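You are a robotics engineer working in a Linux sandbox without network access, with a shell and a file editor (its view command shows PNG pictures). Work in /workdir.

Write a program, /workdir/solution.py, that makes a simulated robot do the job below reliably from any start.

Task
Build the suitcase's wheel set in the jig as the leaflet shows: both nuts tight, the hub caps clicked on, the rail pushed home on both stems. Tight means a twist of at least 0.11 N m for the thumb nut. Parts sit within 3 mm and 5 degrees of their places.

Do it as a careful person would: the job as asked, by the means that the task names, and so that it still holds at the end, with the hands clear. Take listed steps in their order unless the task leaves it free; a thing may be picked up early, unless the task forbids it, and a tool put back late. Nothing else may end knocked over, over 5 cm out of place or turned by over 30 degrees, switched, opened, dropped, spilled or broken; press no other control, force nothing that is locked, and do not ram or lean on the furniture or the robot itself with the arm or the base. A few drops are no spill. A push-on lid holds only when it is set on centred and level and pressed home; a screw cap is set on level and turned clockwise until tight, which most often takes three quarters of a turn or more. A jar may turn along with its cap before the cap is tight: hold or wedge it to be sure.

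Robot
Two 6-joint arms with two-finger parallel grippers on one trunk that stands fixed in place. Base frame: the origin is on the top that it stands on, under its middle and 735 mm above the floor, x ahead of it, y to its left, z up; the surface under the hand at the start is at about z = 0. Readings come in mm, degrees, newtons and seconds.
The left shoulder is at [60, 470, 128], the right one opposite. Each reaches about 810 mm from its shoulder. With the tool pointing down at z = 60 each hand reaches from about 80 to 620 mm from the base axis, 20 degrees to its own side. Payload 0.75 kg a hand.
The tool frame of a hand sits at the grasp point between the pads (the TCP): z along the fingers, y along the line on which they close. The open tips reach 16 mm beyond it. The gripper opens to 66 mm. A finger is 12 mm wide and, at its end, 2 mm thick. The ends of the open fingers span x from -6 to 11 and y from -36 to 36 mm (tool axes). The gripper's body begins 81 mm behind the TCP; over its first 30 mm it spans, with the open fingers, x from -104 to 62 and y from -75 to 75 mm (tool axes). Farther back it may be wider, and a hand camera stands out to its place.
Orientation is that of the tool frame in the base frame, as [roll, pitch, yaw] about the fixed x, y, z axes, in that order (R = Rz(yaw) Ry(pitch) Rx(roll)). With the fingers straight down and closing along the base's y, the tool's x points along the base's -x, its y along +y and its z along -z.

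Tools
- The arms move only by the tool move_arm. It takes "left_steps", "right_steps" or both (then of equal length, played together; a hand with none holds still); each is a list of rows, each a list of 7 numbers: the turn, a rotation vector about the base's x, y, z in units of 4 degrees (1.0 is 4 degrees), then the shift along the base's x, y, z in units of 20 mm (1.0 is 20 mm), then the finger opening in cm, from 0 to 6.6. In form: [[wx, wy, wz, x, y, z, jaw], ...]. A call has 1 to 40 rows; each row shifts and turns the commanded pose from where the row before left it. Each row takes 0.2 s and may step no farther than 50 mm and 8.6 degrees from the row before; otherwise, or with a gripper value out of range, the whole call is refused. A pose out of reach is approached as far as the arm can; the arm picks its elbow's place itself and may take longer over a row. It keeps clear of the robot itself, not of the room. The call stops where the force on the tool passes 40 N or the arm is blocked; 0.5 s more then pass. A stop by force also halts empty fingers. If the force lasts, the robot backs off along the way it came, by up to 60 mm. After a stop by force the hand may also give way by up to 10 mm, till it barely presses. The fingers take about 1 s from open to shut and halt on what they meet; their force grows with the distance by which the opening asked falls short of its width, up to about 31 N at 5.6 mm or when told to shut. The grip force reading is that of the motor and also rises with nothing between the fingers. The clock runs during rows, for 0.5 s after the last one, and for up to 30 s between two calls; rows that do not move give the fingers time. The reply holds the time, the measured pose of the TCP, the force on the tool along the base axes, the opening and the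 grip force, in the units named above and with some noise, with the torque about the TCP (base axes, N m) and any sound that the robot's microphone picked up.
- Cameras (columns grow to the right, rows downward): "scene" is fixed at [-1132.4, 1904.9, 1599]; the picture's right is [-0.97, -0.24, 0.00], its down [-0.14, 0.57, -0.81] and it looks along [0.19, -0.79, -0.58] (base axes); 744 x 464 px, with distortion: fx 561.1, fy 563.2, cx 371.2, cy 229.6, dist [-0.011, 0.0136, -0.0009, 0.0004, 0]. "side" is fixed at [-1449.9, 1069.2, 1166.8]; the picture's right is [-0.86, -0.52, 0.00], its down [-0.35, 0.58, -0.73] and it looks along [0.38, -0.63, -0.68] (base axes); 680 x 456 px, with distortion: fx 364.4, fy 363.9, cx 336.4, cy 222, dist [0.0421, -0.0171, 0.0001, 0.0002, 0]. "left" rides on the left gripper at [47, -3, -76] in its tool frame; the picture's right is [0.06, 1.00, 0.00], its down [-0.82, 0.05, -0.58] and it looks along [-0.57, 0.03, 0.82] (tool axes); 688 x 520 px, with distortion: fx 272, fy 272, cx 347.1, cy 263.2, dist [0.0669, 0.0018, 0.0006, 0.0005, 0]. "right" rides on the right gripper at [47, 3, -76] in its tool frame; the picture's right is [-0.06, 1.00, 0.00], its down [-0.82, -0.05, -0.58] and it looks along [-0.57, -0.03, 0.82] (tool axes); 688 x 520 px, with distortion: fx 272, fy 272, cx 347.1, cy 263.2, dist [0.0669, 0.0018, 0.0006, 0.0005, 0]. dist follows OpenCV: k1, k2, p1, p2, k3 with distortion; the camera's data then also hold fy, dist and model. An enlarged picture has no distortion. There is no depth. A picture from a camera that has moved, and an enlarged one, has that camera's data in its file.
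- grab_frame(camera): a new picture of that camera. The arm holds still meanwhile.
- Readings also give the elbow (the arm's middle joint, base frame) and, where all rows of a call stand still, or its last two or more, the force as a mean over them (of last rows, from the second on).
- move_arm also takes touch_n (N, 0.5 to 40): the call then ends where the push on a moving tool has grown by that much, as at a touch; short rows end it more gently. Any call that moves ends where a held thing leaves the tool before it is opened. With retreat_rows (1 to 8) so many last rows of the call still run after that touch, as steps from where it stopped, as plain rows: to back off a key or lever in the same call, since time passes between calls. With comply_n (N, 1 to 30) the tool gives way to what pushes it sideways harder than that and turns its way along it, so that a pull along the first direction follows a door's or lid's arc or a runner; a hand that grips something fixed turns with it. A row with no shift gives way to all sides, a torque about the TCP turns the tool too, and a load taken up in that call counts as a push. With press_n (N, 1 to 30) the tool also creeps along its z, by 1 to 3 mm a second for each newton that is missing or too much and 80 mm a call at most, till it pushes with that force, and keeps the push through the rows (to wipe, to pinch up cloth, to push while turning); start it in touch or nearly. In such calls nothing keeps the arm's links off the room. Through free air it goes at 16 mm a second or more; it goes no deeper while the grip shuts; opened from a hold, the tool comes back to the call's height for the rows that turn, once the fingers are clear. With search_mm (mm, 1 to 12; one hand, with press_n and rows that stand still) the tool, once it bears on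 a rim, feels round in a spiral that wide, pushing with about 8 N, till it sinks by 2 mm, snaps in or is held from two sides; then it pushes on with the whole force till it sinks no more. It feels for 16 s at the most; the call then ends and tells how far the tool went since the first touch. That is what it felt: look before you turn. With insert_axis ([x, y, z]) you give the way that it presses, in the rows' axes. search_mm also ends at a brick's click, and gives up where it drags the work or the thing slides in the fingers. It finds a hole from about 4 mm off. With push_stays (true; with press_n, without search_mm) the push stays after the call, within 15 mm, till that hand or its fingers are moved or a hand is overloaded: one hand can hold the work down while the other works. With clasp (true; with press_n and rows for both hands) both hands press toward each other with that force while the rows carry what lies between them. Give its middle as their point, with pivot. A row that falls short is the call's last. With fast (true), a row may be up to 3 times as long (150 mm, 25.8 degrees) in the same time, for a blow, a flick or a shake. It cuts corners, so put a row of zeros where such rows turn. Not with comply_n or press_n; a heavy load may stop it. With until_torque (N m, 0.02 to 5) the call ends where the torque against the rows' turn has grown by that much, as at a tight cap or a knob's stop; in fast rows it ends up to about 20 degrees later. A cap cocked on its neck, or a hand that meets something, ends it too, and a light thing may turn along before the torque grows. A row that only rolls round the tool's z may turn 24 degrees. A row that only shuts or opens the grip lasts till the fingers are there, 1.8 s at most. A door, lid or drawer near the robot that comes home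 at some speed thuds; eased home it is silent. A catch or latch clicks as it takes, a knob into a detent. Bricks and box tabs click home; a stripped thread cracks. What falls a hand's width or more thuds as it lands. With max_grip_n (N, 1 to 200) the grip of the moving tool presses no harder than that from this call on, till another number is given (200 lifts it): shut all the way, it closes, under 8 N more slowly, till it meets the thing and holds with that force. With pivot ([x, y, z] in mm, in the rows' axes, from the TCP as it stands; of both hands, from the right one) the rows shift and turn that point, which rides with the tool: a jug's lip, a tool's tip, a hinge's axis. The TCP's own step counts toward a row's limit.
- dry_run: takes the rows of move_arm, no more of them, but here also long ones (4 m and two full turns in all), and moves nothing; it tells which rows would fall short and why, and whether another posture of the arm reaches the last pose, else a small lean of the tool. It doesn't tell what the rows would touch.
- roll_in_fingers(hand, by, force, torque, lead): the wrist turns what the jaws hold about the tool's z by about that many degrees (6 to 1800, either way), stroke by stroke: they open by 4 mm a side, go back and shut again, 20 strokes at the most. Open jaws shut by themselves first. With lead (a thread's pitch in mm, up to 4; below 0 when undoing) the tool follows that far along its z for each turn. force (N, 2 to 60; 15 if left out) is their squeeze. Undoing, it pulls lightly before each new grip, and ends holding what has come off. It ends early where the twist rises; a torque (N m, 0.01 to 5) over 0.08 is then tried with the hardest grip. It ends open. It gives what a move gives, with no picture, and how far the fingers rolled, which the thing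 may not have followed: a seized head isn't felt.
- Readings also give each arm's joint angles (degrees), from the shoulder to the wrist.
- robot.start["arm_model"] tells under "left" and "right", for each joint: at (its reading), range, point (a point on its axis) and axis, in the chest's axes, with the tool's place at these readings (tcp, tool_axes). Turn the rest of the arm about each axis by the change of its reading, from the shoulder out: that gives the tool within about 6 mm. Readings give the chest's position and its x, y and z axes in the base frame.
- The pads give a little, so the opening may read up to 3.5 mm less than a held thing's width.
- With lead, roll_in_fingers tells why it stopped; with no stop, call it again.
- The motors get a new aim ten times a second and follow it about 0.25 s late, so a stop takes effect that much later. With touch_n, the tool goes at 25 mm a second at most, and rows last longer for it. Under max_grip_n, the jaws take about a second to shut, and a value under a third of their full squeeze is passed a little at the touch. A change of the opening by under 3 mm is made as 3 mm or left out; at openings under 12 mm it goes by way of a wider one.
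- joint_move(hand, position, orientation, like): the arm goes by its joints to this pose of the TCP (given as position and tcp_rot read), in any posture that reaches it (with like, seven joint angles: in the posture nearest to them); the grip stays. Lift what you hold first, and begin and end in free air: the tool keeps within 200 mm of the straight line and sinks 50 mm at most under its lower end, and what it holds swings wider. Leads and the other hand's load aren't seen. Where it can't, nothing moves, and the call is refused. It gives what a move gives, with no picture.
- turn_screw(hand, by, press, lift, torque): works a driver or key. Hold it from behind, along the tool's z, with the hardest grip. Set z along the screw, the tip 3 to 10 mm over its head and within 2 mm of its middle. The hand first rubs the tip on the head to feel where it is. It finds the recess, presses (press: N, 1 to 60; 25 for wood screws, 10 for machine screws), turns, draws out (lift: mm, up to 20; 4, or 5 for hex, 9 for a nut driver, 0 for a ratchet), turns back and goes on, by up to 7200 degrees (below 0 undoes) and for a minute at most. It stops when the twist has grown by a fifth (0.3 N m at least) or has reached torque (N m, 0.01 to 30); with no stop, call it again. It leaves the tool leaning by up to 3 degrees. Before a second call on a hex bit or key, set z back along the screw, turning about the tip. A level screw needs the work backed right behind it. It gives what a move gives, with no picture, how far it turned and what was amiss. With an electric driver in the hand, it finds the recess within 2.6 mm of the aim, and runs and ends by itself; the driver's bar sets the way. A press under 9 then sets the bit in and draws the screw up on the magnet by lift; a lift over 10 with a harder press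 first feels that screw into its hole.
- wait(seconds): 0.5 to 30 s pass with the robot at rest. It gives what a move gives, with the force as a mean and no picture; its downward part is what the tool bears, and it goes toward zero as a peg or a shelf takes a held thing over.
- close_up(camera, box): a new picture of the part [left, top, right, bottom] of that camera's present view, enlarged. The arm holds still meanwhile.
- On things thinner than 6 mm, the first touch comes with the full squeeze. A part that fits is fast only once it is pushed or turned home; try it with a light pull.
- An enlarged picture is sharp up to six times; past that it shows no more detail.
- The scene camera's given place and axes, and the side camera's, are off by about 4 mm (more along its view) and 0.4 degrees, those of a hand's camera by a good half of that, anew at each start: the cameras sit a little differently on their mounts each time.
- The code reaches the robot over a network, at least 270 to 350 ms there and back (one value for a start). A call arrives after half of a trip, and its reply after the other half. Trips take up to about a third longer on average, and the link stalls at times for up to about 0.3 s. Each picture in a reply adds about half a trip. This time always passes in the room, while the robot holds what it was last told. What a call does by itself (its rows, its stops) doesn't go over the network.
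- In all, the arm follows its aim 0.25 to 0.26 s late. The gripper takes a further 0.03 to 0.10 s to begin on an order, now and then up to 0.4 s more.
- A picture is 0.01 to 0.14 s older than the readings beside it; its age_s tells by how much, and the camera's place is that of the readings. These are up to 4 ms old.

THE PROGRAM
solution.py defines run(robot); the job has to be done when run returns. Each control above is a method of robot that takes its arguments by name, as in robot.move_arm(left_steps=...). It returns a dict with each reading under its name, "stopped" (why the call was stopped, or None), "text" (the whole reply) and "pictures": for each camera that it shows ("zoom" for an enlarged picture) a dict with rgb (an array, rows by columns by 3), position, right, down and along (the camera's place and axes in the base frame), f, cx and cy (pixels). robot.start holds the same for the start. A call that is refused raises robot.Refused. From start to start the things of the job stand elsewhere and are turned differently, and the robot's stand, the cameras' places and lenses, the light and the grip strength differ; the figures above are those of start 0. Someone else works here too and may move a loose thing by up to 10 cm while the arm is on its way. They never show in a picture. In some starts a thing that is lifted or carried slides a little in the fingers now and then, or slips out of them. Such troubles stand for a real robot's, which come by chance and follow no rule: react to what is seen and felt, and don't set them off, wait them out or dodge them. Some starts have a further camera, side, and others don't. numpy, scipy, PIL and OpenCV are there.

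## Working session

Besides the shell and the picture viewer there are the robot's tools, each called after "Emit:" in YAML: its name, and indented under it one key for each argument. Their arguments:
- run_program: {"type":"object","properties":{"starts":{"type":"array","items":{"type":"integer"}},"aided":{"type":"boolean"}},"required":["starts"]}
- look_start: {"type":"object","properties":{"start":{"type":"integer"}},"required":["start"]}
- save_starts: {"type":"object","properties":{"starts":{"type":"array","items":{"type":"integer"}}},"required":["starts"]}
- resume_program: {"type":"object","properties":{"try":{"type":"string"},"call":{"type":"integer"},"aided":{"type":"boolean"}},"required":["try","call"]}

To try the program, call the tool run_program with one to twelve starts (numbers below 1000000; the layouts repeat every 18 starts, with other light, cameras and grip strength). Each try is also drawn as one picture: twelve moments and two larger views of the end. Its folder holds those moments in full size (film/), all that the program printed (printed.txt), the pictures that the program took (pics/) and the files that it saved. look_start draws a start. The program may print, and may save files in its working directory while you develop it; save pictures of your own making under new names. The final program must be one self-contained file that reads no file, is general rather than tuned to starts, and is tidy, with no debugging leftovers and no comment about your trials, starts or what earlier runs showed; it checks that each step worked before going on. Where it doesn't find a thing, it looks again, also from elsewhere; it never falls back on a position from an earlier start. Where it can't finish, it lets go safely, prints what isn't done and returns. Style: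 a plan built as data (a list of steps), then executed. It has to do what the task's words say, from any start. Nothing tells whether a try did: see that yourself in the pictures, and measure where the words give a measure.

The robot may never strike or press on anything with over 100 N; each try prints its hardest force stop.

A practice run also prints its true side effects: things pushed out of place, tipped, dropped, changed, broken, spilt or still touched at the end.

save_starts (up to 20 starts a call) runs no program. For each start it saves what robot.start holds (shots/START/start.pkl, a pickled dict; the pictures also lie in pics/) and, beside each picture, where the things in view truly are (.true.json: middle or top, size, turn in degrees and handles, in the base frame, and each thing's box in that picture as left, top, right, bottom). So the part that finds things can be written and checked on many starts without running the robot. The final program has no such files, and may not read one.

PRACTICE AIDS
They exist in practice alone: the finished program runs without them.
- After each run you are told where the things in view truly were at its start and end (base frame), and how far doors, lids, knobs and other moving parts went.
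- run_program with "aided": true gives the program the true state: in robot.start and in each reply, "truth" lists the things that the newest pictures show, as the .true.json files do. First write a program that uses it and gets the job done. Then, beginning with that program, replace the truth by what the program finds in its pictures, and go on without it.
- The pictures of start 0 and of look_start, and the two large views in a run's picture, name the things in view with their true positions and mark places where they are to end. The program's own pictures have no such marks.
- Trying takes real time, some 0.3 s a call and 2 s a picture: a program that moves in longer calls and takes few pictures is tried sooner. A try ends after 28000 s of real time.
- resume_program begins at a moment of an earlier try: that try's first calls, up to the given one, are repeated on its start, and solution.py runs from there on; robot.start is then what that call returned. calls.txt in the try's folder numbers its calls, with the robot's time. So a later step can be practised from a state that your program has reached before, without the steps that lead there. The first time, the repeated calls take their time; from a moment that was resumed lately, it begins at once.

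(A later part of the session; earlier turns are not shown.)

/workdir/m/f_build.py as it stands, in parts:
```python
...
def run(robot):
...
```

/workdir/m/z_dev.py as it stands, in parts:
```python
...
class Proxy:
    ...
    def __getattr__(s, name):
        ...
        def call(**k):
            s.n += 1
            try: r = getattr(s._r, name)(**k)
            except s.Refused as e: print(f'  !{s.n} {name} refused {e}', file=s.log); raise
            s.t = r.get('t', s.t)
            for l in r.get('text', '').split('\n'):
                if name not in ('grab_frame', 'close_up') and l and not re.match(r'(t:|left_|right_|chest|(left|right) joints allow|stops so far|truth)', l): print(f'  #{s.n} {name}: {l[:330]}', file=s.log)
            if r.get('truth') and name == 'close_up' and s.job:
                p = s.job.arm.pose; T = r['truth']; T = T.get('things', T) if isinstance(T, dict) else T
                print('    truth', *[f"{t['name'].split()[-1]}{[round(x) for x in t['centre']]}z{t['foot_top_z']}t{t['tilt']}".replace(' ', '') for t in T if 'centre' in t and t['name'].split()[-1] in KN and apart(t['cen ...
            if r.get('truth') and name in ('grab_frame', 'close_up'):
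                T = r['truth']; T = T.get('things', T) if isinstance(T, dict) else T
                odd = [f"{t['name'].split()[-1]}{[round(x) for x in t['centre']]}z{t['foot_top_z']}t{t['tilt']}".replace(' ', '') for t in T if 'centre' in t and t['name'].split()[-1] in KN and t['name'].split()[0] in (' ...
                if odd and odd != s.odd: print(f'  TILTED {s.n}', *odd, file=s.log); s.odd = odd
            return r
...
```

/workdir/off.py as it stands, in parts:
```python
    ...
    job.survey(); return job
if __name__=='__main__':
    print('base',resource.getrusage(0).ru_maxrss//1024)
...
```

Emit:
run_program:
  starts: [19,20,21,22,23,24,25,26,27,28]
  aided: true

```text
start 19: the program ran to its end; ended at 1603 s after 867 calls; force stops 0; side effects: none; picture: runs/033_start19/film.png
truly, at the start (base frame, mm): wheel axle middle [221.0, -328.0, 31.0], turned -161.0 degrees; wheel bearing middle [371.0, 163.0, 7.0], turned 47.0 degrees; suitcase wheel middle [126.0, -14.0, 6.0], turned -64.0 degrees; wheel bearing middle [558.0, 96.0, 7.0], turned 67.0 degrees; suitcase wheel middle [249.0, 36.0, 6.0], turned -1.0 degrees; castor leg middle [471.0, 173.0, 7.0], turned -148.0 degrees; wheel washer middle [352.0, -370.0, 20.0], turned -88.0 degrees; wheel axle middle [413.0, -328.0, 31.0], turned -58.0 degrees; wheel bearing middle [478.0, -231.0, 7.0], turned 75.0 degrees; suitcase wheel middle [129.0, -104.0, 6.0], turned 32.0 degrees; wheel bearing middle [450.0, -14.0, 7.0], turned -155.0 degrees; suitcase wheel middle [323.0, 49.0, 6.0], turned -96.0 degrees; castor leg middle [427.0, 49.0, 7.0], turned -107.0 degrees; wheel washer middle [354.0, -432.0, 20.0], turned -88.0 degrees; castor rail middle [86.0, -185.0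, 22.0], turned -173.0 degrees; thumb nut middle [97.0, -331.0, 5.0], turned 45.0 degrees
truly, at the end (base frame, mm): wheel axle middle [375.0, -244.0, 43.0], turned 150.0 degrees; wheel bearing middle [375.0, -245.0, 53.0], turned -61.0 degrees; suitcase wheel middle [375.0, -94.0, 26.0], turned -146.0 degrees; wheel bearing middle [254.0, 10.0, 15.0], turned 19.0 degrees; suitcase wheel middle [375.0, -245.0, 52.0], turned -72.0 degrees; castor leg middle [343.0, -101.0, 40.0], turned -90.0 degrees; wheel washer middle [352.0, -370.0, 20.0], turned -88.0 degrees; wheel axle middle [375.0, -94.0, 43.0], turned -90.0 degrees; suitcase wheel middle [376.0, -244.0, 26.0], turned -48.0 degrees; suitcase wheel middle [254.0, 10.0, 6.0], turned -90.0 degrees; castor leg middle [343.0, -251.0, 40.0], turned -90.0 degrees; wheel washer middle [354.0, -432.0, 20.0], turned -88.0 degrees; castor rail middle [86.0, -186.0, 22.0], turned -174.0 degrees; thumb nut middle [97.0, -331.0, 5.0], turned 45.0 degrees; hub cap middle [429.0, -392.0, 6.0], turned -135.0 degrees; thumb nut middle [480.0, -172.0, 5.0], turned 163.0 degrees
FAILED 11 upper bearing 2 Impasse('a wheel cannot be found')

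start 20: the program ran to its end; ended at 2021 s after 1068 calls; force stops 0; side effects: none; picture: runs/033_start20/film.png
truly, at the start (base frame, mm): wheel axle middle [394.0, -454.0, 31.0], turned -56.0 degrees; wheel bearing middle [490.0, -211.0, 7.0], turned -54.0 degrees; suitcase wheel middle [138.0, -64.0, 6.0], turned 48.0 degrees; wheel bearing middle [268.0, -16.0, 7.0], turned 168.0 degrees; suitcase wheel middle [274.0, 43.0, 6.0], turned -167.0 degrees; castor leg middle [421.0, 46.0, 7.0], turned -14.0 degrees; wheel washer middle [480.0, -405.0, 20.0], turned -80.0 degrees; wheel axle middle [345.0, -462.0, 31.0], turned 5.0 degrees; wheel bearing middle [267.0, -360.0, 7.0], turned -165.0 degrees; suitcase wheel middle [455.0, 157.0, 6.0], turned 66.0 degrees; wheel bearing middle [453.0, -109.0, 7.0], turned 166.0 degrees; suitcase wheel middle [299.0, 138.0, 6.0], turned -70.0 degrees; castor leg middle [144.0, 156.0, 7.0], turned 99.0 degrees; wheel washer middle [491.0, -466.0, 20.0], turned -80.0 degrees; castor rail middle [212.0, -192.0, 22.0], turned -89.0 degrees; hub cap middle [217.0, -480.0, 6.0], turned 137.0 degrees
truly, at the end (base frame, mm): wheel axle middle [375.0, -94.0, 43.0], turned -32.0 degrees; suitcase wheel middle [375.0, -244.0, 26.0], turned -34.0 degrees; wheel bearing middle [375.0, -94.0, 27.0], turned 102.0 degrees; suitcase wheel middle [375.0, -94.0, 26.0], turned 125.0 degrees; castor leg middle [342.0, -100.0, 40.0], turned -90.0 degrees; wheel axle middle [375.0, -244.0, 43.0], turned 28.0 degrees; suitcase wheel middle [375.0, -94.0, 52.0], turned -28.0 degrees; wheel bearing middle [374.0, -94.0, 53.0], turned 124.0 degrees; suitcase wheel middle [375.0, -245.0, 52.0], turned -151.0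 degrees; castor leg middle [343.0, -250.0, 40.0], turned -91.0 degrees; wheel washer middle [374.0, -94.0, 61.0], turned 169.0 degrees; castor rail middle [313.0, -180.0, 40.0], turned -90.0 degrees; hub cap middle [375.0, -244.0, 71.0], turned 126.0 degrees; thumb nut middle [375.0, -94.0, 68.0], turned -174.0 degrees; hub cap middle [375.0, -94.0, 71.0], turned 170.0 degrees; fan stand middle [330.0, 495.0, 91.0], turned -90.0 degrees
DONE

start 21: the program ran to its end; ended at 464 s after 264 calls; force stops 0; side effects: wheel wheel11 is still touched; picture: runs/033_start21/film.png
truly, at the start (base frame, mm): wheel axle middle [485.0, -297.0, 31.0], turned 120.0 degrees; wheel bearing middle [57.0, -63.0, 7.0], turned 64.0 degrees; suitcase wheel middle [358.0, 8.0, 6.0], turned -4.0 degrees; wheel bearing middle [498.0, -209.0, 7.0], turned -138.0 degrees; suitcase wheel middle [536.0, 167.0, 6.0], turned 93.0 degrees; castor leg middle [375.0, 81.0, 7.0], turned -80.0 degrees; wheel washer middle [405.0, -389.0, 20.0], turned -90.0 degrees; wheel axle middle [304.0, -465.0, 31.0], turned 78.0 degrees; suitcase wheel middle [268.0, 106.0, 6.0], turned 145.0 degrees; wheel bearing middle [394.0, -319.0, 7.0], turned -46.0 degrees; suitcase wheel middle [122.0, 72.0, 6.0], turned -100.0 degrees; castor leg middle [488.0, 86.0, 7.0], turned 65.0 degrees; wheel washer middle [405.0, -451.0, 20.0], turned -90.0 degrees; castor rail middle [130.0, -114.0, 22.0], turned 90.0 degrees; thumb nut middle [523.0, -494.0, 5.0], turned 64.0 degrees; hub cap middle [228.0, -410.0, 6.0], turned 86.0 degrees
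truly, at the end (base frame, mm): wheel axle middle [375.0, -94.0, 43.0], turned 87.0 degrees; wheel bearing middle [57.0, -63.0, 7.0], turned 64.0 degrees; suitcase wheel middle [358.0, 8.0, 6.0], turned -4.0 degrees; wheel bearing middle [498.0, -209.0, 7.0], turned -138.0 degrees; suitcase wheel middle [536.0, 167.0, 6.0], turned 93.0 degrees; castor leg middle [375.0, 81.0, 7.0], turned -80.0 degrees; wheel washer middle [405.0, -389.0, 20.0], turned -90.0 degrees; wheel axle middle [375.0, -244.0, 43.0], turned 88.0 degrees; wheel bearing middle [108.0, 56.0, 13.0], turned -156.0 degrees; suitcase wheel middle [268.0, 106.0, 6.0], turned 145.0 degrees; wheel bearing middle [394.0, -319.0, 7.0], turned -46.0 degrees; suitcase wheel middle [108.0, 55.0, 6.0], turned -101.0 degrees; castor leg middle [488.0, 86.0, 7.0], turned 65.0 degrees; wheel washer middle [405.0, -451.0, 20.0], turned -90.0 degrees; castor rail middle [130.0, -114.0, 22.0], turned 90.0 degrees; thumb nut middle [523.0, -494.0, 5.0], turned 64.0 degrees
FAILED 3 lower bearing 1 Impasse(Setback('the fingers did not get down round the bearing'))

start 22: the program ran to its end; ended at 1926 s after 985 calls; force stops 0; side effects: none; picture: runs/033_start22/film.png
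truly, at the start (base frame, mm): wheel axle middle [268.0, -382.0, 31.0], turned -85.0 degrees; wheel bearing middle [379.0, 113.0, 7.0], turned 12.0 degrees; suitcase wheel middle [451.0, -120.0, 6.0], turned -79.0 degrees; wheel bearing middle [514.0, 128.0, 7.0], turned 179.0 degrees; suitcase wheel middle [268.0, 152.0, 6.0], turned -154.0 degrees; castor leg middle [402.0, 12.0, 7.0], turned 40.0 degrees; wheel washer middle [370.0, -427.0, 20.0], turned -91.0 degrees; wheel axle middle [431.0, -408.0, 31.0], turned -146.0 degrees; suitcase wheel middle [162.0, -29.0, 6.0], turned -7.0 degrees; wheel bearing middle [457.0, -264.0, 7.0], turned -43.0 degrees; suitcase wheel middle [246.0, -3.0, 6.0], turned -94.0 degrees; castor leg middle [400.0, 163.0, 7.0], turned 93.0 degrees; wheel washer middle [368.0, -489.0, 20.0], turned -91.0 degrees; castor rail middle [218.0, -203.0, 22.0], turned -91.0 degrees; thumb nut middle [172.0, -125.0, 5.0], turned -159.0 degrees; hub cap middle [84.0, -226.0, 6.0], turned -88.0 degrees
truly, at the end (base frame, mm): wheel axle middle [375.0, -244.0, 43.0], turned -152.0 degrees; wheel bearing middle [376.0, -244.0, 53.0], turned -72.0 degrees; suitcase wheel middle [376.0, -244.0, 52.0], turned -99.0 degrees; wheel bearing middle [375.0, -94.0, 53.0], turned 65.0 degrees; suitcase wheel middle [375.0, -94.0, 52.0], turned 124.0 degrees; castor leg middle [343.0, -250.0, 40.0], turned -91.0 degrees; wheel washer middle [375.0, -94.0, 61.0], turned 178.0 degrees; wheel axle middle [375.0, -94.0, 43.0], turned -153.0 degrees; suitcase wheel middle [376.0, -244.0, 26.0], turned -92.0 degrees; suitcase wheel middle [375.0, -93.0, 26.0], turned -167.0 degrees; castor leg middle [343.0, -100.0, 40.0], turned -91.0 degrees; castor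 rail middle [313.0, -180.0, 40.0], turned -90.0 degrees; thumb nut middle [375.0, -94.0, 68.0], turned 28.0 degrees; hub cap middle [375.0, -94.0, 71.0], turned -168.0 degrees; hub cap middle [375.0, -244.0, 71.0], turned 31.0 degrees; washer rest middle [368.0, -458.0, 13.0], turned -91.0 degrees
DONE

start 23: the program ran to its end; ended at 2068 s after 1187 calls; force stops 3, the hardest at 64 N; side effects: none; picture: runs/033_start23/film.png
truly, at the start (base frame, mm): wheel axle middle [271.0, -344.0, 31.0], turned -99.0 degrees; wheel bearing middle [363.0, 149.0, 7.0], turned 98.0 degrees; suitcase wheel middle [173.0, 75.0, 6.0], turned -45.0 degrees; wheel bearing middle [483.0, -185.0, 7.0], turned 155.0 degrees; suitcase wheel middle [106.0, -77.0, 6.0], turned -39.0 degrees; castor leg middle [472.0, -9.0, 7.0], turned 69.0 degrees; wheel washer middle [356.0, -433.0, 20.0], turned -82.0 degrees; wheel axle middle [463.0, -236.0, 31.0], turned -62.0 degrees; wheel bearing middle [331.0, -351.0, 7.0], turned 135.0 degrees; suitcase wheel middle [488.0, -109.0, 6.0], turned -89.0 degrees; wheel bearing middle [219.0, -306.0, 7.0], turned -42.0 degrees; suitcase wheel middle [270.0, 136.0, 6.0], turned 139.0 degrees; castor leg middle [350.0, 8.0, 7.0], turned 118.0 degrees; wheel washer middle [365.0, -494.0, 20.0], turned -82.0 degrees; castor rail middle [201.0, -174.0, 22.0], turned -77.0 degrees; thumb nut middle [464.0, -347.0, 5.0], turned -102.0 degrees
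truly, at the end (base frame, mm): wheel axle middle [363.0, -319.0, 31.0], turned 22.0 degrees; wheel bearing middle [375.0, -94.0, 53.0], turned -9.0 degrees; suitcase wheel middle [375.0, -94.0, 26.0], turned -125.0 degrees; wheel bearing middle [367.0, -314.0, 39.0], turned -62.0 degrees; suitcase wheel middle [358.0, -326.0, 17.0], turned 56.0 degrees; castor leg middle [343.0, -101.0, 40.0], turned -89.0 degrees; wheel washer middle [370.0, -310.0, 46.0], turned -3.0 degrees; wheel axle middle [375.0, -94.0, 43.0], turned -90.0 degrees; wheel bearing middle [375.0, -94.0, 27.0], turned 107.0 degrees; suitcase wheel middle [366.0, -314.0, 39.0], turned 41.0 degrees; wheel bearing middle [358.0, -326.0, 17.0], turned 96.0 degrees; suitcase wheel middle [375.0, -95.0, 52.0], turned 58.0 degrees; castor leg middle [394.0, -320.0, 18.0], turned 87.0 degrees; wheel washer middle [375.0, -95.0, 61.0], turned -177.0 degrees; castor rail middle [201.0, -174.0, 22.0], turned -77.0 degrees; thumb nut middle [464.0, -347.0, 5.0], turned -102.0 degrees
FAILED 15 thumb nut 1 Impasse('a nut cannot be found')

start 24: the program ran to its end; ended at 1936 s after 1247 calls; force stops 0; side effects: none; picture: runs/033_start24/film.png
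truly, at the start (base frame, mm): wheel axle middle [63.0, -264.0, 31.0], turned -180.0 degrees; wheel bearing middle [448.0, -79.0, 7.0], turned 153.0 degrees; suitcase wheel middle [291.0, 7.0, 6.0], turned -15.0 degrees; wheel bearing middle [221.0, -271.0, 7.0], turned -72.0 degrees; suitcase wheel middle [207.0, 20.0, 6.0], turned -116.0 degrees; castor leg middle [398.0, 65.0, 7.0], turned -89.0 degrees; wheel washer middle [483.0, -366.0, 20.0], turned -108.0 degrees; wheel axle middle [212.0, -445.0, 31.0], turned -12.0 degrees; wheel bearing middle [287.0, 76.0, 7.0], turned -85.0 degrees; suitcase wheel middle [536.0, 55.0, 6.0], turned 179.0 degrees; wheel bearing middle [492.0, -169.0, 7.0], turned 152.0 degrees; suitcase wheel middle [224.0, 158.0, 6.0], turned 161.0 degrees; castor leg middle [414.0, 142.0, 7.0], turned -65.0 degrees; wheel washer middle [464.0, -425.0, 20.0], turned -108.0 degrees; castor rail middle [121.0, -139.0, 22.0], turned -97.0 degrees; thumb nut middle [337.0, -469.0, 5.0], turned -87.0 degrees
truly, at the end (base frame, mm): wheel axle middle [375.0, -94.0, 43.0], turned 86.0 degrees; wheel bearing middle [375.0, -244.0, 53.0], turned 131.0 degrees; suitcase wheel middle [375.0, -94.0, 26.0], turned -89.0 degrees; wheel bearing middle [375.0, -244.0, 27.0], turned -133.0 degrees; suitcase wheel middle [375.0, -244.0, 26.0], turned 162.0 degrees; castor leg middle [343.0, -251.0, 40.0], turned -89.0 degrees; wheel washer middle [375.0, -94.0, 61.0], turned -162.0 degrees; wheel axle middle [375.0, -244.0, 43.0], turned -35.0 degrees; wheel bearing middle [375.0, -94.0, 53.0], turned -173.0 degrees; suitcase wheel middle [375.0, -94.0, 52.0], turned 81.0 degrees; wheel bearing middle [375.0, -94.0, 27.0], turned 106.0 degrees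; suitcase wheel middle [375.0, -244.0, 52.0], turned 79.0 degrees; castor leg middle [343.0, -101.0, 40.0], turned -91.0 degrees; wheel washer middle [375.0, -244.0, 61.0], turned -166.0 degrees; castor rail middle [121.0, -139.0, 22.0], turned -97.0 degrees; thumb nut middle [375.0, -244.0, 68.0], turned 99.0 degrees
FAILED 17 hub cap 1 Impasse(Setback('a cap is out of reach'))

start 25: the program ran to its end; ended at 394 s after 390 calls; force stops 0; side effects: none; picture: runs/033_start25/film.png
truly, at the start (base frame, mm): wheel axle middle [242.0, -445.0, 31.0], turned -58.0 degrees; wheel bearing middle [560.0, 121.0, 7.0], turned -71.0 degrees; suitcase wheel middle [247.0, 14.0, 6.0], turned -91.0 degrees; wheel bearing middle [254.0, 78.0, 7.0], turned 48.0 degrees; suitcase wheel middle [177.0, 103.0, 6.0], turned -46.0 degrees; castor leg middle [365.0, 4.0, 7.0], turned -100.0 degrees; wheel washer middle [492.0, -309.0, 20.0], turned -90.0 degrees; wheel axle middle [193.0, -497.0, 31.0], turned 108.0 degrees; wheel bearing middle [465.0, -244.0, 7.0], turned 149.0 degrees; suitcase wheel middle [114.0, -40.0, 6.0], turned 76.0 degrees; wheel bearing middle [329.0, -335.0, 7.0], turned 25.0 degrees; suitcase wheel middle [272.0, 154.0, 6.0], turned -59.0 degrees; castor leg middle [432.0, 134.0, 7.0], turned -14.0 degrees; wheel washer middle [492.0, -371.0, 20.0], turned -90.0 degrees; castor rail middle [212.0, -135.0, 22.0], turned -96.0 degrees; thumb nut middle [275.0, -358.0, 5.0], turned -115.0 degrees
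truly, at the end (base frame, mm): wheel axle middle [375.0, -244.0, 43.0], turned -29.0 degrees; wheel bearing middle [560.0, 121.0, 7.0], turned -71.0 degrees; suitcase wheel middle [247.0, 14.0, 6.0], turned -91.0 degrees; wheel bearing middle [254.0, 78.0, 7.0], turned 48.0 degrees; suitcase wheel middle [177.0, 103.0, 6.0], turned -46.0 degrees; castor leg middle [365.0, 4.0, 7.0], turned -100.0 degrees; wheel washer middle [492.0, -309.0, 20.0], turned -90.0 degrees; wheel axle middle [193.0, -497.0, 31.0], turned 108.0 degrees; wheel bearing middle [465.0, -244.0, 7.0], turned 149.0 degrees; suitcase wheel middle [114.0, -40.0, 6.0], turned 76.0 degrees; wheel bearing middle [329.0, -335.0, 7.0], turned 25.0 degrees; suitcase wheel middle [272.0, 154.0, 6.0], turned -59.0 degrees; castor leg middle [432.0, 134.0, 7.0], turned -14.0 degrees; wheel washer middle [492.0, -371.0, 20.0], turned -90.0 degrees; castor rail middle [212.0, -135.0, 22.0], turned -96.0 degrees; thumb nut middle [275.0, -358.0, 5.0], turned -115.0 degrees
FAILED 2 axle 2 in its pocket Impasse(Setback('a axle is out of reach'))

start 26: the program ran to its end; ended at 1964 s after 1049 calls; force stops 0; side effects: none; picture: runs/033_start26/film.png
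truly, at the start (base frame, mm): wheel axle middle [313.0, -315.0, 31.0], turned 115.0 degrees; wheel bearing middle [511.0, 119.0, 7.0], turned 144.0 degrees; suitcase wheel middle [342.0, 6.0, 6.0], turned 21.0 degrees; wheel bearing middle [465.0, -124.0, 7.0], turned 56.0 degrees; suitcase wheel middle [220.0, -8.0, 6.0], turned -138.0 degrees; castor leg middle [455.0, 50.0, 7.0], turned -64.0 degrees; wheel washer middle [369.0, -416.0, 20.0], turned -70.0 degrees; wheel axle middle [458.0, -250.0, 31.0], turned 174.0 degrees; wheel bearing middle [459.0, -180.0, 7.0], turned 81.0 degrees; suitcase wheel middle [196.0, -99.0, 6.0], turned 112.0 degrees; wheel bearing middle [240.0, -214.0, 7.0], turned 174.0 degrees; suitcase wheel middle [263.0, 96.0, 6.0], turned 132.0 degrees; castor leg middle [473.0, 182.0, 7.0], turned -97.0 degrees; wheel washer middle [390.0, -474.0, 20.0], turned -70.0 degrees; castor rail middle [155.0, -259.0, 22.0], turned 99.0 degrees; thumb nut middle [102.0, -34.0, 5.0], turned 94.0 degrees
truly, at the end (base frame, mm): wheel bearing middle [375.0, -94.0, 53.0], turned 29.0 degrees; suitcase wheel middle [374.0, -244.0, 52.0], turned -38.0 degrees; suitcase wheel middle [375.0, -94.0, 26.0], turned 143.0 degrees; castor leg middle [342.0, -250.0, 40.0], turned -91.0 degrees; wheel washer middle [374.0, -244.0, 61.0], turned 173.0 degrees; wheel axle middle [375.0, -94.0, 43.0], turned 150.0 degrees; suitcase wheel middle [375.0, -245.0, 26.0], turned -3.0 degrees; suitcase wheel middle [375.0, -95.0, 52.0], turned 57.0 degrees; castor leg middle [343.0, -100.0, 40.0], turned -91.0 degrees; wheel washer middle [375.0, -94.0, 61.0], turned 179.0 degrees; castor rail middle [313.0, -180.0, 40.0], turned 90.0 degrees; thumb nut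 middle [375.0, -94.0, 68.0], turned -128.0 degrees; hub cap middle [375.0, -244.0, 71.0], turned 161.0 degrees; hub cap middle [375.0, -94.0, 71.0], turned 135.0 degrees; washer rest middle [379.0, -445.0, 13.0], turned -70.0 degrees; fan stand middle [330.0, 495.0, 91.0], turned -90.0 degrees
DONE

start 27: the program ran to its end; ended at 1789 s after 1123 calls; force stops 0; side effects: none; picture: runs/033_start27/film.png
truly, at the start (base frame, mm): wheel axle middle [483.0, -127.0, 31.0], turned 74.0 degrees; wheel bearing middle [511.0, -281.0, 7.0], turned -80.0 degrees; suitcase wheel middle [350.0, 0.0, 6.0], turned -104.0 degrees; wheel bearing middle [431.0, 22.0, 7.0], turned 177.0 degrees; suitcase wheel middle [249.0, 104.0, 6.0], turned 85.0 degrees; castor leg middle [417.0, 94.0, 7.0], turned 68.0 degrees; wheel washer middle [310.0, -458.0, 20.0], turned -104.0 degrees; wheel axle middle [436.0, -462.0, 31.0], turned 93.0 degrees; wheel bearing middle [279.0, -60.0, 7.0], turned -110.0 degrees; suitcase wheel middle [53.0, -188.0, 6.0], turned -160.0 degrees; wheel bearing middle [466.0, -62.0, 7.0], turned 19.0 degrees; suitcase wheel middle [185.0, -39.0, 6.0], turned 76.0 degrees; castor leg middle [547.0, 88.0, 7.0], turned -60.0 degrees; wheel washer middle [295.0, -518.0, 20.0], turned -104.0 degrees; castor rail middle [145.0, -314.0, 22.0], turned 147.0 degrees; thumb nut middle [377.0, -521.0, 5.0], turned 78.0 degrees
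truly, at the end (base frame, mm): wheel axle middle [375.0, -144.0, 43.0], turned 85.0 degrees; wheel bearing middle [375.0, -144.0, 27.0], turned -72.0 degrees; suitcase wheel middle [375.0, -294.0, 52.0], turned -162.0 degrees; wheel bearing middle [375.0, -144.0, 53.0], turned 123.0 degrees; suitcase wheel middle [375.0, -144.0, 52.0], turned 12.0 degrees; castor leg middle [342.0, -300.0, 40.0], turned -91.0 degrees; wheel washer middle [374.0, -144.0, 61.0], turned -168.0 degrees; wheel axle middle [375.0, -294.0, 43.0], turned 85.0 degrees; suitcase wheel middle [375.0, -294.0, 26.0], turned 100.0 degrees; wheel bearing middle [375.0, -294.0, 53.0], turned -26.0 degrees; suitcase wheel middle [375.0, -144.0, 26.0], turned -7.0 degrees; castor leg middle [342.0, -150.0, 40.0], turned -91.0 degrees; wheel washer middle [375.0, -294.0, 61.0], turned 176.0 degrees; castor rail middle [145.0, -314.0, 22.0], turned 147.0 degrees; thumb nut middle [375.0, -294.0, 68.0], turned -91.0 degrees; hub cap middle [192.0, -507.0, 6.0], turned 81.0 degrees
FAILED 17 hub cap 1 Impasse(Setback('a cap is out of reach'))

start 28: the program ran to its end; ended at 594 s after 291 calls; force stops 0; side effects: none; picture: runs/033_start28/film.png
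truly, at the start (base frame, mm): wheel axle middle [222.0, -358.0, 31.0], turned -36.0 degrees; wheel bearing middle [250.0, 50.0, 7.0], turned 28.0 degrees; suitcase wheel middle [51.0, -179.0, 6.0], turned 111.0 degrees; suitcase wheel middle [567.0, 81.0, 6.0], turned -108.0 degrees; castor leg middle [458.0, -199.0, 7.0], turned -19.0 degrees; wheel washer middle [304.0, -419.0, 20.0], turned -74.0 degrees; wheel axle middle [476.0, -455.0, 31.0], turned 164.0 degrees; wheel bearing middle [124.0, -168.0, 7.0], turned 91.0 degrees; suitcase wheel middle [116.0, 46.0, 6.0], turned 100.0 degrees; wheel bearing middle [22.0, -302.0, 7.0], turned -58.0 degrees; suitcase wheel middle [306.0, 143.0, 6.0], turned 179.0 degrees; castor leg middle [425.0, 3.0, 7.0], turned -129.0 degrees; wheel washer middle [321.0, -478.0, 20.0], turned -74.0 degrees; castor rail middle [225.0, -142.0, 22.0], turned -90.0 degrees; hub cap middle [541.0, -487.0, 6.0], turned -94.0 degrees; thumb nut middle [415.0, -379.0, 5.0], turned -81.0 degrees
truly, at the end (base frame, mm): wheel axle middle [375.0, -244.0, 43.0], turned -92.0 degrees; wheel bearing middle [250.0, 50.0, 7.0], turned 28.0 degrees; suitcase wheel middle [45.0, -179.0, 6.0], turned 110.0 degrees; suitcase wheel middle [567.0, 81.0, 6.0], turned -108.0 degrees; castor leg middle [458.0, -199.0, 7.0], turned -19.0 degrees; wheel washer middle [304.0, -419.0, 20.0], turned -74.0 degrees; wheel axle middle [375.0, -94.0, 43.0], turned 146.0 degrees; wheel bearing middle [124.0, -168.0, 7.0], turned 91.0 degrees; suitcase wheel middle [116.0, 46.0, 6.0], turned 100.0 degrees; wheel bearing middle [45.0, -179.0, 14.0], turned -70.0 degrees; suitcase wheel middle [306.0, 143.0, 6.0], turned 179.0 degrees; castor leg middle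 [425.0, 3.0, 7.0], turned -129.0 degrees; wheel washer middle [321.0, -478.0, 20.0], turned -74.0 degrees; castor rail middle [225.0, -142.0, 22.0], turned -90.0 degrees; hub cap middle [541.0, -487.0, 6.0], turned -94.0 degrees; thumb nut middle [415.0, -379.0, 5.0], turned -81.0 degrees
FAILED 3 lower bearing 1 Impasse('a wheel cannot be found')
```

```bash
cd /workdir; for s in 19 20 21 22 23 24 25 26 27 28; do echo "--- $s"; grep -E "SETBACK|TILTED|  #.*(stopped|heard)|  !" runs/033_start$s/log.txt | grep -v "torque grew\|heard: snap" | cut -c1-170 | awk '{k=$0; sub(/^ *#?[0-9]+ /,"",k); if(k!=p)print; p=k}' | head -12; done
```

```text
--- 19
374 SETBACK the leg is not down on its seat
500 SETBACK the leg does not go in
  #524 move_arm: stopped in row 8 (right hand): the held thing left the tool; the commanded pose is now the measured one
524 SETBACK the right arm stopped short: stopped in row 8 (right hand): the held thing left the tool; the commanded pose is now the measured one
--- 20
434 SETBACK the leg is not down on its seat
--- 21
191 SETBACK the bearing is not in the wheel
209 SETBACK the fingers did not get down round the bearing
--- 22
  #757 move_arm: stopped in row 1 (right hand): the held thing left the tool; the commanded pose is now the measured one
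757 SETBACK the right arm stopped short: stopped in row 1 (right hand): the held thing left the tool; the commanded pose is now the measured one
  TILTED 912 cap[377,-94,99]z[91.0,107.0]t7
--- 23
385 SETBACK the leg is not down on its seat
511 SETBACK the leg does not go in
626 SETBACK the leg is not down on its seat
961 SETBACK the nut does not go in
  #966 move_arm: stopped in row 4 (right hand): the force on the tool passed its limit at 64 N (the readings are from after the stop); the commanded pose is now the measu
966 SETBACK the right arm stopped short: stopped in row 4 (right hand): the force on the tool passed its limit at 64 N (the readings are from after the stop); the command
  #971 move_arm: stopped in row 4 (right hand): the force on the tool passed its limit at 49 N (the readings are from after the stop); the commanded pose is now the measu
971 SETBACK the right arm stopped short: stopped in row 4 (right hand): the force on the tool passed its limit at 49 N (the readings are from after the stop); the command
  #976 move_arm: stopped in row 4 (right hand): the force on the tool passed its limit at 51 N (the readings are from after the stop); the commanded pose is now the measu
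976 SETBACK the right arm stopped short: stopped in row 4 (right hand): the force on the tool passed its limit at 51 N (the readings are from after the stop); the command
  TILTED 988 axle[363,-319,31]z[-5.0,67.0]t33 bearing[367,-314,39]z[26.0,53.0]t32 wheel[358,-326,17]z[-1.0,36.0]t30 washer[370,-310,46]z[33.0,60.0]t32 wheel[366,-314,39]z
1083 SETBACK the nut is not on its thread
--- 24
393 SETBACK the leg is not down on its seat
1045 SETBACK a cap is out of reach
--- 25
194 SETBACK a axle is out of reach
--- 26
  #223 move_arm: heard: thud
  #223 move_arm: stopped in row 10 (right hand): the held thing left the tool; the commanded pose is now the measured one
223 SETBACK the right arm stopped short: stopped in row 10 (right hand): the held thing left the tool; the commanded pose is now the measured one
434 SETBACK the leg is not down on its seat
  #759 move_arm: stopped in row 7 (right hand): the held thing left the tool; the commanded pose is now the measured one
759 SETBACK the right arm stopped short: stopped in row 7 (right hand): the held thing left the tool; the commanded pose is now the measured one
--- 27
419 SETBACK the leg is not down on its seat
906 SETBACK a cap is out of reach
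--- 28
```

```bash
cd /workdir; grep -h "inspect leg" runs/033_*/log.txt | tr '\n' ';' | cut -c1-1500; echo; sed -n '/^== 7/,/^== 8/p' runs/033_start20/log.txt | cut -c1-190 | grep -v "sight\|grasp" | head -40
```

```text
374 inspect leg [ 1.72 -0.49 8.15] -0.47;407 inspect leg [ 0.85 0.02 -0.23] 0.22;587 inspect leg [ 0.97 -0.45 3.17] 0.14;434 inspect leg [ 1.36 -0.7 6.72] -0.91;461 inspect leg [-0.32 0.07 -0.36] 0.34;514 inspect leg [ 0.9 0.24 -0.66] 0.88;381 inspect leg [ 0.17 -0.39 -0.7 ] 0.21;437 inspect leg [-0.67 -0.44 -0. ] 0.17;385 inspect leg [ 0.83 -0.08 4.87] 0.01;413 inspect leg [-0.45 0.4 0.08] 0.57;626 inspect leg [ 0.56 -0.29 4.6 ] 0.56;661 inspect leg [ 0.37 0.07 -0.64] 1.80;393 inspect leg [ 0.39 -0.27 6.58] 0.07;424 inspect leg [ 0.47 0.94 -0.76] 0.34;482 inspect leg [-0.04 -0.2 4.67] 0.53;511 inspect leg [-0.75 0.35 -0.16] 0.55;381 inspect leg [-0.62 -0.46 -0.08] 0.19;434 inspect leg [ 0.91 -0.36 5.89] -0.37;490 inspect leg [-0.21 0.67 -0.3 ] 1.99;371 inspect leg [ 0.68 0.36 -0.03] -0.12;419 inspect leg [ 0.74 -0.77 5.91] 0.53;470 inspect leg [-0.94 -0.03 -0.79] 0.73;

== 7 leg 1 (call 373, t 676, cpu 46)
  #377 dry_run: every row is in reach
  #381 dry_run: every row is in reach
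  #385 dry_run: every row is in reach
397 gap 22.30 [-0.17 -0.53 -0.77 -0.07 -0.28 -0.18]
    truth
398 measure leg z 0.00 ([0.33 0.11 0. ] 0.06 0.04 0.71 4.26)
398 set down (168.00 40.00 0.00) -3.30 [168.21 39.56 17.21 -75.9 -0.06 -0.02]
  #408 dry_run: every row is in reach
414 gap 22.50 [-0.53 0.38 -1.03 0.24 0.07 -0.02]
    truth leg[162,68,7]z[0.0,13.0]t0
415 measure leg z -0.00 ([ 0.17 -1. 0. ] -0.47 -0.22 0.62 2.32)
    truth wheel[375,-244,26]z[20.0,32.0]t0 bearing[374,-244,27]z[20.0,33.0]t0 leg[343,-249,99]z[93.0,106.0]t0
419 measure leg z 93.42 ([-0.01 -0.09 0. ] -0.03 -0.27 0.52 5.03)
423 engaged [-0.64 -0.26 1.04]
424 dipped [-1.52 -0.79 -4.43]
425 sunk 62.00 excess 0.12 off [-0.27 -0.23 -0.05 -0.15 -0.14] [2. 1. 3.]
426 sunk 48.00 excess 0.11 off [-0.9 -0.85 -0.1 -0.16 -0.34] [2. 1. 3.]
427 sunk 34.00 excess 1.28 off [-0.25 -0.28 -0.06 -0.14 -0.33] [2. 2. 4.]
    truth wheel[376,-244,26]z[20.0,32.0]t0 bearing[376,-244,27]z[20.0,33.0]t0 leg[343,-250,40]z[33.0,46.0]t0
432 measure leg z 33.00 ([-1.39 -1.1 0. ] -1.09 -0.17 0.65 8.70)
    truth wheel[376,-244,26]z[20.0,32.0]t0 bearing[376,-244,27]z[20.0,33.0]t0 leg[343,-250,40]z[33.0,46.0]t0
434 measure leg z 33.00 ([ 1.04 -0.53 0. ] -0.91 0.18 0.96 6.04)
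434 inspect leg [ 1.36 -0.7 6.72] -0.91
434 SETBACK the leg is not down on its seat
443 gap 22.30 [-1.38 -1.16 -1.2 0.05 -0.23 0.1 ]
    truth wheel[376,-244,26]z[20.0,32.0]t0 bearing[376,-244,27]z[20.0,33.0]t0 leg[343,-250,40]z[33.0,46.0]t0
444 measure leg z 39.73 ([-0.22 1.33 0. ] 0.39 -0.86 0.67 8.83)
    truth wheel[376,-245,26]z[20.0,32.0]t0 bearing[375,-244,27]z[20.0,33.0]t0 leg[340,-253,94]z[88.0,101.0]t0
446 measure leg z 93.72 ([0.53 0.14 0. ] -0.24 -0.76 0.60 10.78)
449 engaged [0.8 0.87 6.51]
450 dipped [-2.11 -0.58 -8.22]
451 sunk 62.00 excess -0.28 off [-1.36 0.13 -0.07 0.02 0.41] [ 1. -1. 4.]
452 sunk 48.00 excess -0.39 off [-1.71 0.51 -0.01 0.09 0.23] [2. 1. 3.]
453 sunk 34.00 excess 4.10 off [-0.76 1.08 0.12 0.16 0.05] [-1. -1. 14.]
    truth wheel[376,-244,26]z[20.0,32.0]t0 bearing[375,-244,27]z[20.0,33.0]t0 leg[342,-251,40]z[33.0,46.0]t0
459 measure leg z 33.00 ([-0.48 0.1 0. ] -0.05 0.10 0.90 10.50)
    truth wheel[376,-244,26]z[20.0,32.0]t0 bearing[375,-244,27]z[20.0,33.0]t0
461 measure leg z 33.00 ([-0.33 0.04 0. ] 0.34 0.04 0.60 10.26)
461 inspect leg [-0.32 0.07 -0.36] 0.34
```

```bash
cd /workdir; cat lo.sh; sed -n '/^== 8/,/^== 9/p' runs/033_start19/log.txt | cut -c1-150 | grep -v "grasp\|truth" | head -70
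```

```text
#!/bin/bash
# lo.sh run from to : compact log
sed -n "/^== $2 /,/^== $3 /p" runs/$1*/log.txt | grep -v -E "dry_run|grasp [a-z]+ right 0.0|gap |^[0-9]+ view|^[0-9]+ (sight .* [01]\.[0-9]+ -?[01]\.[0-9]+ [01]\.[0-9]+$|measure [a-z]+ z -?0\.)|sunk .* excess -|at grasp \[ ?-?[01]\.[0-9 ]+ -?[01]\.[0-9 ]+ -?[01]\." | awk '{ if ($1=="truth") {t=$0} else { if (t!="" && ($2=="inspect"||$2=="pride")) print t; if ($2!="measure") t=""; print } }' | sed 's/-0\.00 //; s/ 0\. \]/]/g' | cut -c1-${4:-150}
== 8 leg 2 (call 408, t 728, cpu 49)
414 sight leg [495.84 154.57 0. ] 0.30 0.05 0.98
422 gap 22.20 [-1.07 2.03 -1.08 0.07 0.42 0.44]
423 measure leg z 0.00 ([0.32 0.19 0. ] 0.78 0.05 0.63 7.32)
423 set down (180.00 -8.00 0.00) -2.81 [179.43 -5.74 17.14 -75.91 0.59 0.15]
  #433 dry_run: every row is in reach
435 sight leg [179.95 -3.28 0. ] 3.94 -0.11 0.79
439 gap 22.20 [-0.01 -1.2 -1.99 -0.06 -0.19 -0.18]
440 measure leg z -0.00 ([-0.01 -1.32 0. ] -0.43 -0.09 0.56 3.15)
444 measure leg z 93.93 ([-2.5 -0.86 0. ] -0.69 -0.44 0.56 8.49)
447 engaged [-0.17 0.07 0.64]
448 dipped [-0.09 -0.03 0.55]
452 measure leg z 93.67 ([-0.06 0.2 0. ] 0.01 -0.42 0.56 8.69)
459 engaged [0.05 0.48 0.18]
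460 dipped [0.15 0.47 0.18]
464 measure leg z 93.05 ([ 0.06 -0.01 0. ] 0.05 -0.37 0.56 9.22)
467 engaged [ 0.65 -0.47 1.19]
468 dipped [ 0.73 -0.2 0.08]
472 measure leg z 95.48 ([ 0.22 -0.14 0. ] 0.04 -0.40 0.54 8.48)
477 engaged [0.61 0.84 2.21]
478 dipped [ 0.55 0.38 -0. ]
482 measure leg z 94.64 ([0.24 0.09 0. ] 0.07 -0.41 0.54 8.28)
488 engaged [0.35 2.36 1. ]
489 dipped [0.53 2.03 0.29]
493 measure leg z 93.35 ([-0.16 -0.01 0. ] -0.14 -0.36 0.56 8.23)
497 engaged [0.58 0.44 0.33]
498 dipped [0.51 0.37 0.02]
500 SETBACK the leg does not go in
501 set down (192.00 -92.00 0.00) -3.37 [191.13 -95.34 16.68 70.75 -0.21 0.07]
  #512 dry_run: every row is in reach
514 sight leg [192.57 -93.02 0. ] 1.92 -0.11 0.77
522 gap 22.40 [ 0.74 -0.17 -0.09 -0.12 0.16 -0.08]
523 measure leg z 0.00 ([-0.38 -1.42 0. ] 1.23 -0.09 0.63 4.47)
  #524 move_arm: stopped in row 8 (right hand): the held thing left the tool; the commanded pose is now the measured one
524 SETBACK the right arm stopped short: stopped in row 8 (right hand): the held thing left the tool; the commanded pose is now the measured one
  #528 dry_run: every row is in reach
550 sight leg [ 66.85 -150.02 0. ] 137.86 -0.20 0.81
  #551 dry_run: every row is in reach
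557 sight leg [ 66.57 -150.95 0. ] 0.96 0.16 0.75
565 gap 22.90 [ 0.34 -0.39 0.21 -0.29 0.37 -0.07]
566 measure leg z 0.00 ([0.22 1.32 0. ] -0.12 -0.32 0.52 3.18)
570 measure leg z 95.40 ([-0.05 0.03 0. ] -0.16 -0.22 0.52 8.47)
576 engaged [-0.16 -0.06 1.99]
577 dipped [-1.37 0.16 -2.05]
578 sunk 62.00 excess 1.24 off [-1.13 0.21 0.02 0.29 0.39] [1. 1. 2.]
579 sunk 48.00 excess 1.20 off [-1.39 -0.43 -0.08 0.15 0.43] [-0. -1. 2.]
580 sunk 34.00 excess 1.98 off [-1.13 0. -0.19 0.25 0.34] [0. 1. 2.]
585 measure leg z 33.00 ([-0.35 -0.77 0. ] 0.34 -0.15 0.62 9.85)
587 measure leg z 33.00 ([ 0.74 -0.44 0. ] 0.14 0.11 0.96 6.07)
587 inspect leg [ 0.97 -0.45 3.17] 0.14
== 9 upper bearing 1 (call 588, t 1031, cpu 51)
```

```bash
cd /workdir; cat > pc.py <<'E'
"""python pc.py RUNDIR cols gain call call ... -> v/a.png"""
import sys,glob,os,cv2,numpy as np
def files(run):
    calls=[l.split() for l in open(run+'/calls.txt') if l.split()[-1] in('grab_frame','close_up')]
    fs=sorted([f for f in glob.glob(run+'/pics/*.png') if not os.path.basename(f).startswith('000')],key=lambda p:int(os.path.basename(p).split('_')[0]))
    return dict(zip([int(c[0]) for c in calls][-len(fs):],fs))
if __name__=='__main__':
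    cols,gain=int(sys.argv[2]),float(sys.argv[3]); ims=[]; run=sys.argv[1]; m=files(run)
    for c in sys.argv[4:]:
        if '/' in c: run=c; m=files(run); continue
        k=min(m,key=lambda k:abs(k-int(c))); im=cv2.imread(m[k]); im=cv2.resize(np.clip(im*gain,0,255).astype(np.uint8),(688,520))
        cv2.putText(im,f'{run[-7:]} {k}',(5,25),0,0.8,(0,255,255),2); ims.append(im)
    ims+=[ims[0]*0]*(-len(ims)%cols); out=np.vstack([np.hstack(ims[i:i+cols]) for i in range(0,len(ims),cols)])
    s=min(1,1380/out.shape[1]); os.path.exists('v/a.png') and os.remove('v/a.png'); cv2.imwrite('v/a.png',cv2.resize(out,None,fx=s,fy=s,interpolation=cv2.INTER_AREA))
E
grep -B1 -E "^(440|444|452|570) measure" runs/033_start19/log.txt | cut -c1-200; sed -n '/^== 7/,/^== 9/p' runs/033_start23/log.txt | grep -B1 "measure leg z 9" | cut -c1-190 | head -20; python pc.py runs/033_start19 3 1.6 440 444 570 runs/033_start23 455 463 runs/033_start20 419
```

```text
    truth leg[170,25,7]z[0.0,13.0]t0
440 measure leg z -0.00 ([-0.01 -1.32 0. ] -0.43 -0.09 0.56 3.15)
    truth wheel[375,-94,26]z[20.0,32.0]t0 leg[343,-101,100]z[93.0,107.0]t1 bearing[374,-94,27]z[20.0,33.0]t0
444 measure leg z 93.93 ([-2.5 -0.86 0. ] -0.69 -0.44 0.56 8.49)
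--
    truth wheel[375,-94,26]z[20.0,32.0]t0 leg[345,-101,101]z[94.0,107.0]t0 bearing[375,-94,27]z[20.0,33.0]t0
452 measure leg z 93.67 ([-0.06 0.2 0. ] 0.01 -0.42 0.56 8.69)
--
    truth wheel[375,-94,26]z[20.0,32.0]t0 leg[343,-101,102]z[95.0,109.0]t1 bearing[375,-94,27]z[20.0,33.0]t0
570 measure leg z 95.40 ([-0.05 0.03 0. ] -0.16 -0.22 0.52 8.47)
    truth wheel[375,-243,26]z[20.0,32.0]t0 bearing[375,-243,27]z[20.0,33.0]t0 leg[344,-251,98]z[92.0,105.0]t0
352 measure leg z 92.65 ([1.2 0.58 0. ] 0.28 -0.48 0.58 6.27)
--
    truth wheel[375,-243,26]z[20.0,32.0]t0 bearing[375,-243,27]z[20.0,33.0]t0 leg[346,-250,100]z[93.0,106.0]t0
361 measure leg z 94.64 ([2.09 1.28 0. ] 0.01 -0.57 0.52 6.24)
--
    truth wheel[375,-243,26]z[20.0,32.0]t0 bearing[375,-243,27]z[20.0,33.0]t0 leg[345,-249,100]z[94.0,107.0]t0
370 measure leg z 95.52 ([2.91 0.9 0. ] -0.34 -0.55 0.48 6.08)
--
    truth wheel[376,-244,26]z[20.0,32.0]t0 bearing[375,-244,27]z[20.0,33.0]t0 leg[342,-250,96]z[90.0,103.0]t0
397 measure leg z 94.81 ([-0.52 0.14 0. ] -0.24 -0.59 0.65 11.85)
--
    truth wheel[375,-94,26]z[20.0,32.0]t0 leg[345,-99,99]z[92.0,106.0]t0 bearing[375,-94,27]z[20.0,33.0]t0
457 measure leg z 93.20 ([1.91 0.91 0. ] 0.16 -0.46 0.54 8.52)
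--
    truth wheel[375,-94,26]z[20.0,32.0]t0 leg[346,-98,102]z[95.0,109.0]t0 bearing[375,-94,27]z[20.0,33.0]t0
468 measure leg z 96.33 ([2.57 1.01 0. ] 0.03 -0.49 0.58 8.61)
--
    truth wheel[375,-94,26]z[20.0,32.0]t0 leg[345,-98,99]z[92.0,106.0]t0 bearing[375,-94,27]z[20.0,33.0]t0
476 measure leg z 93.35 ([2.13 1.34 0. ] 0.43 -0.53 0.58 8.42)
```

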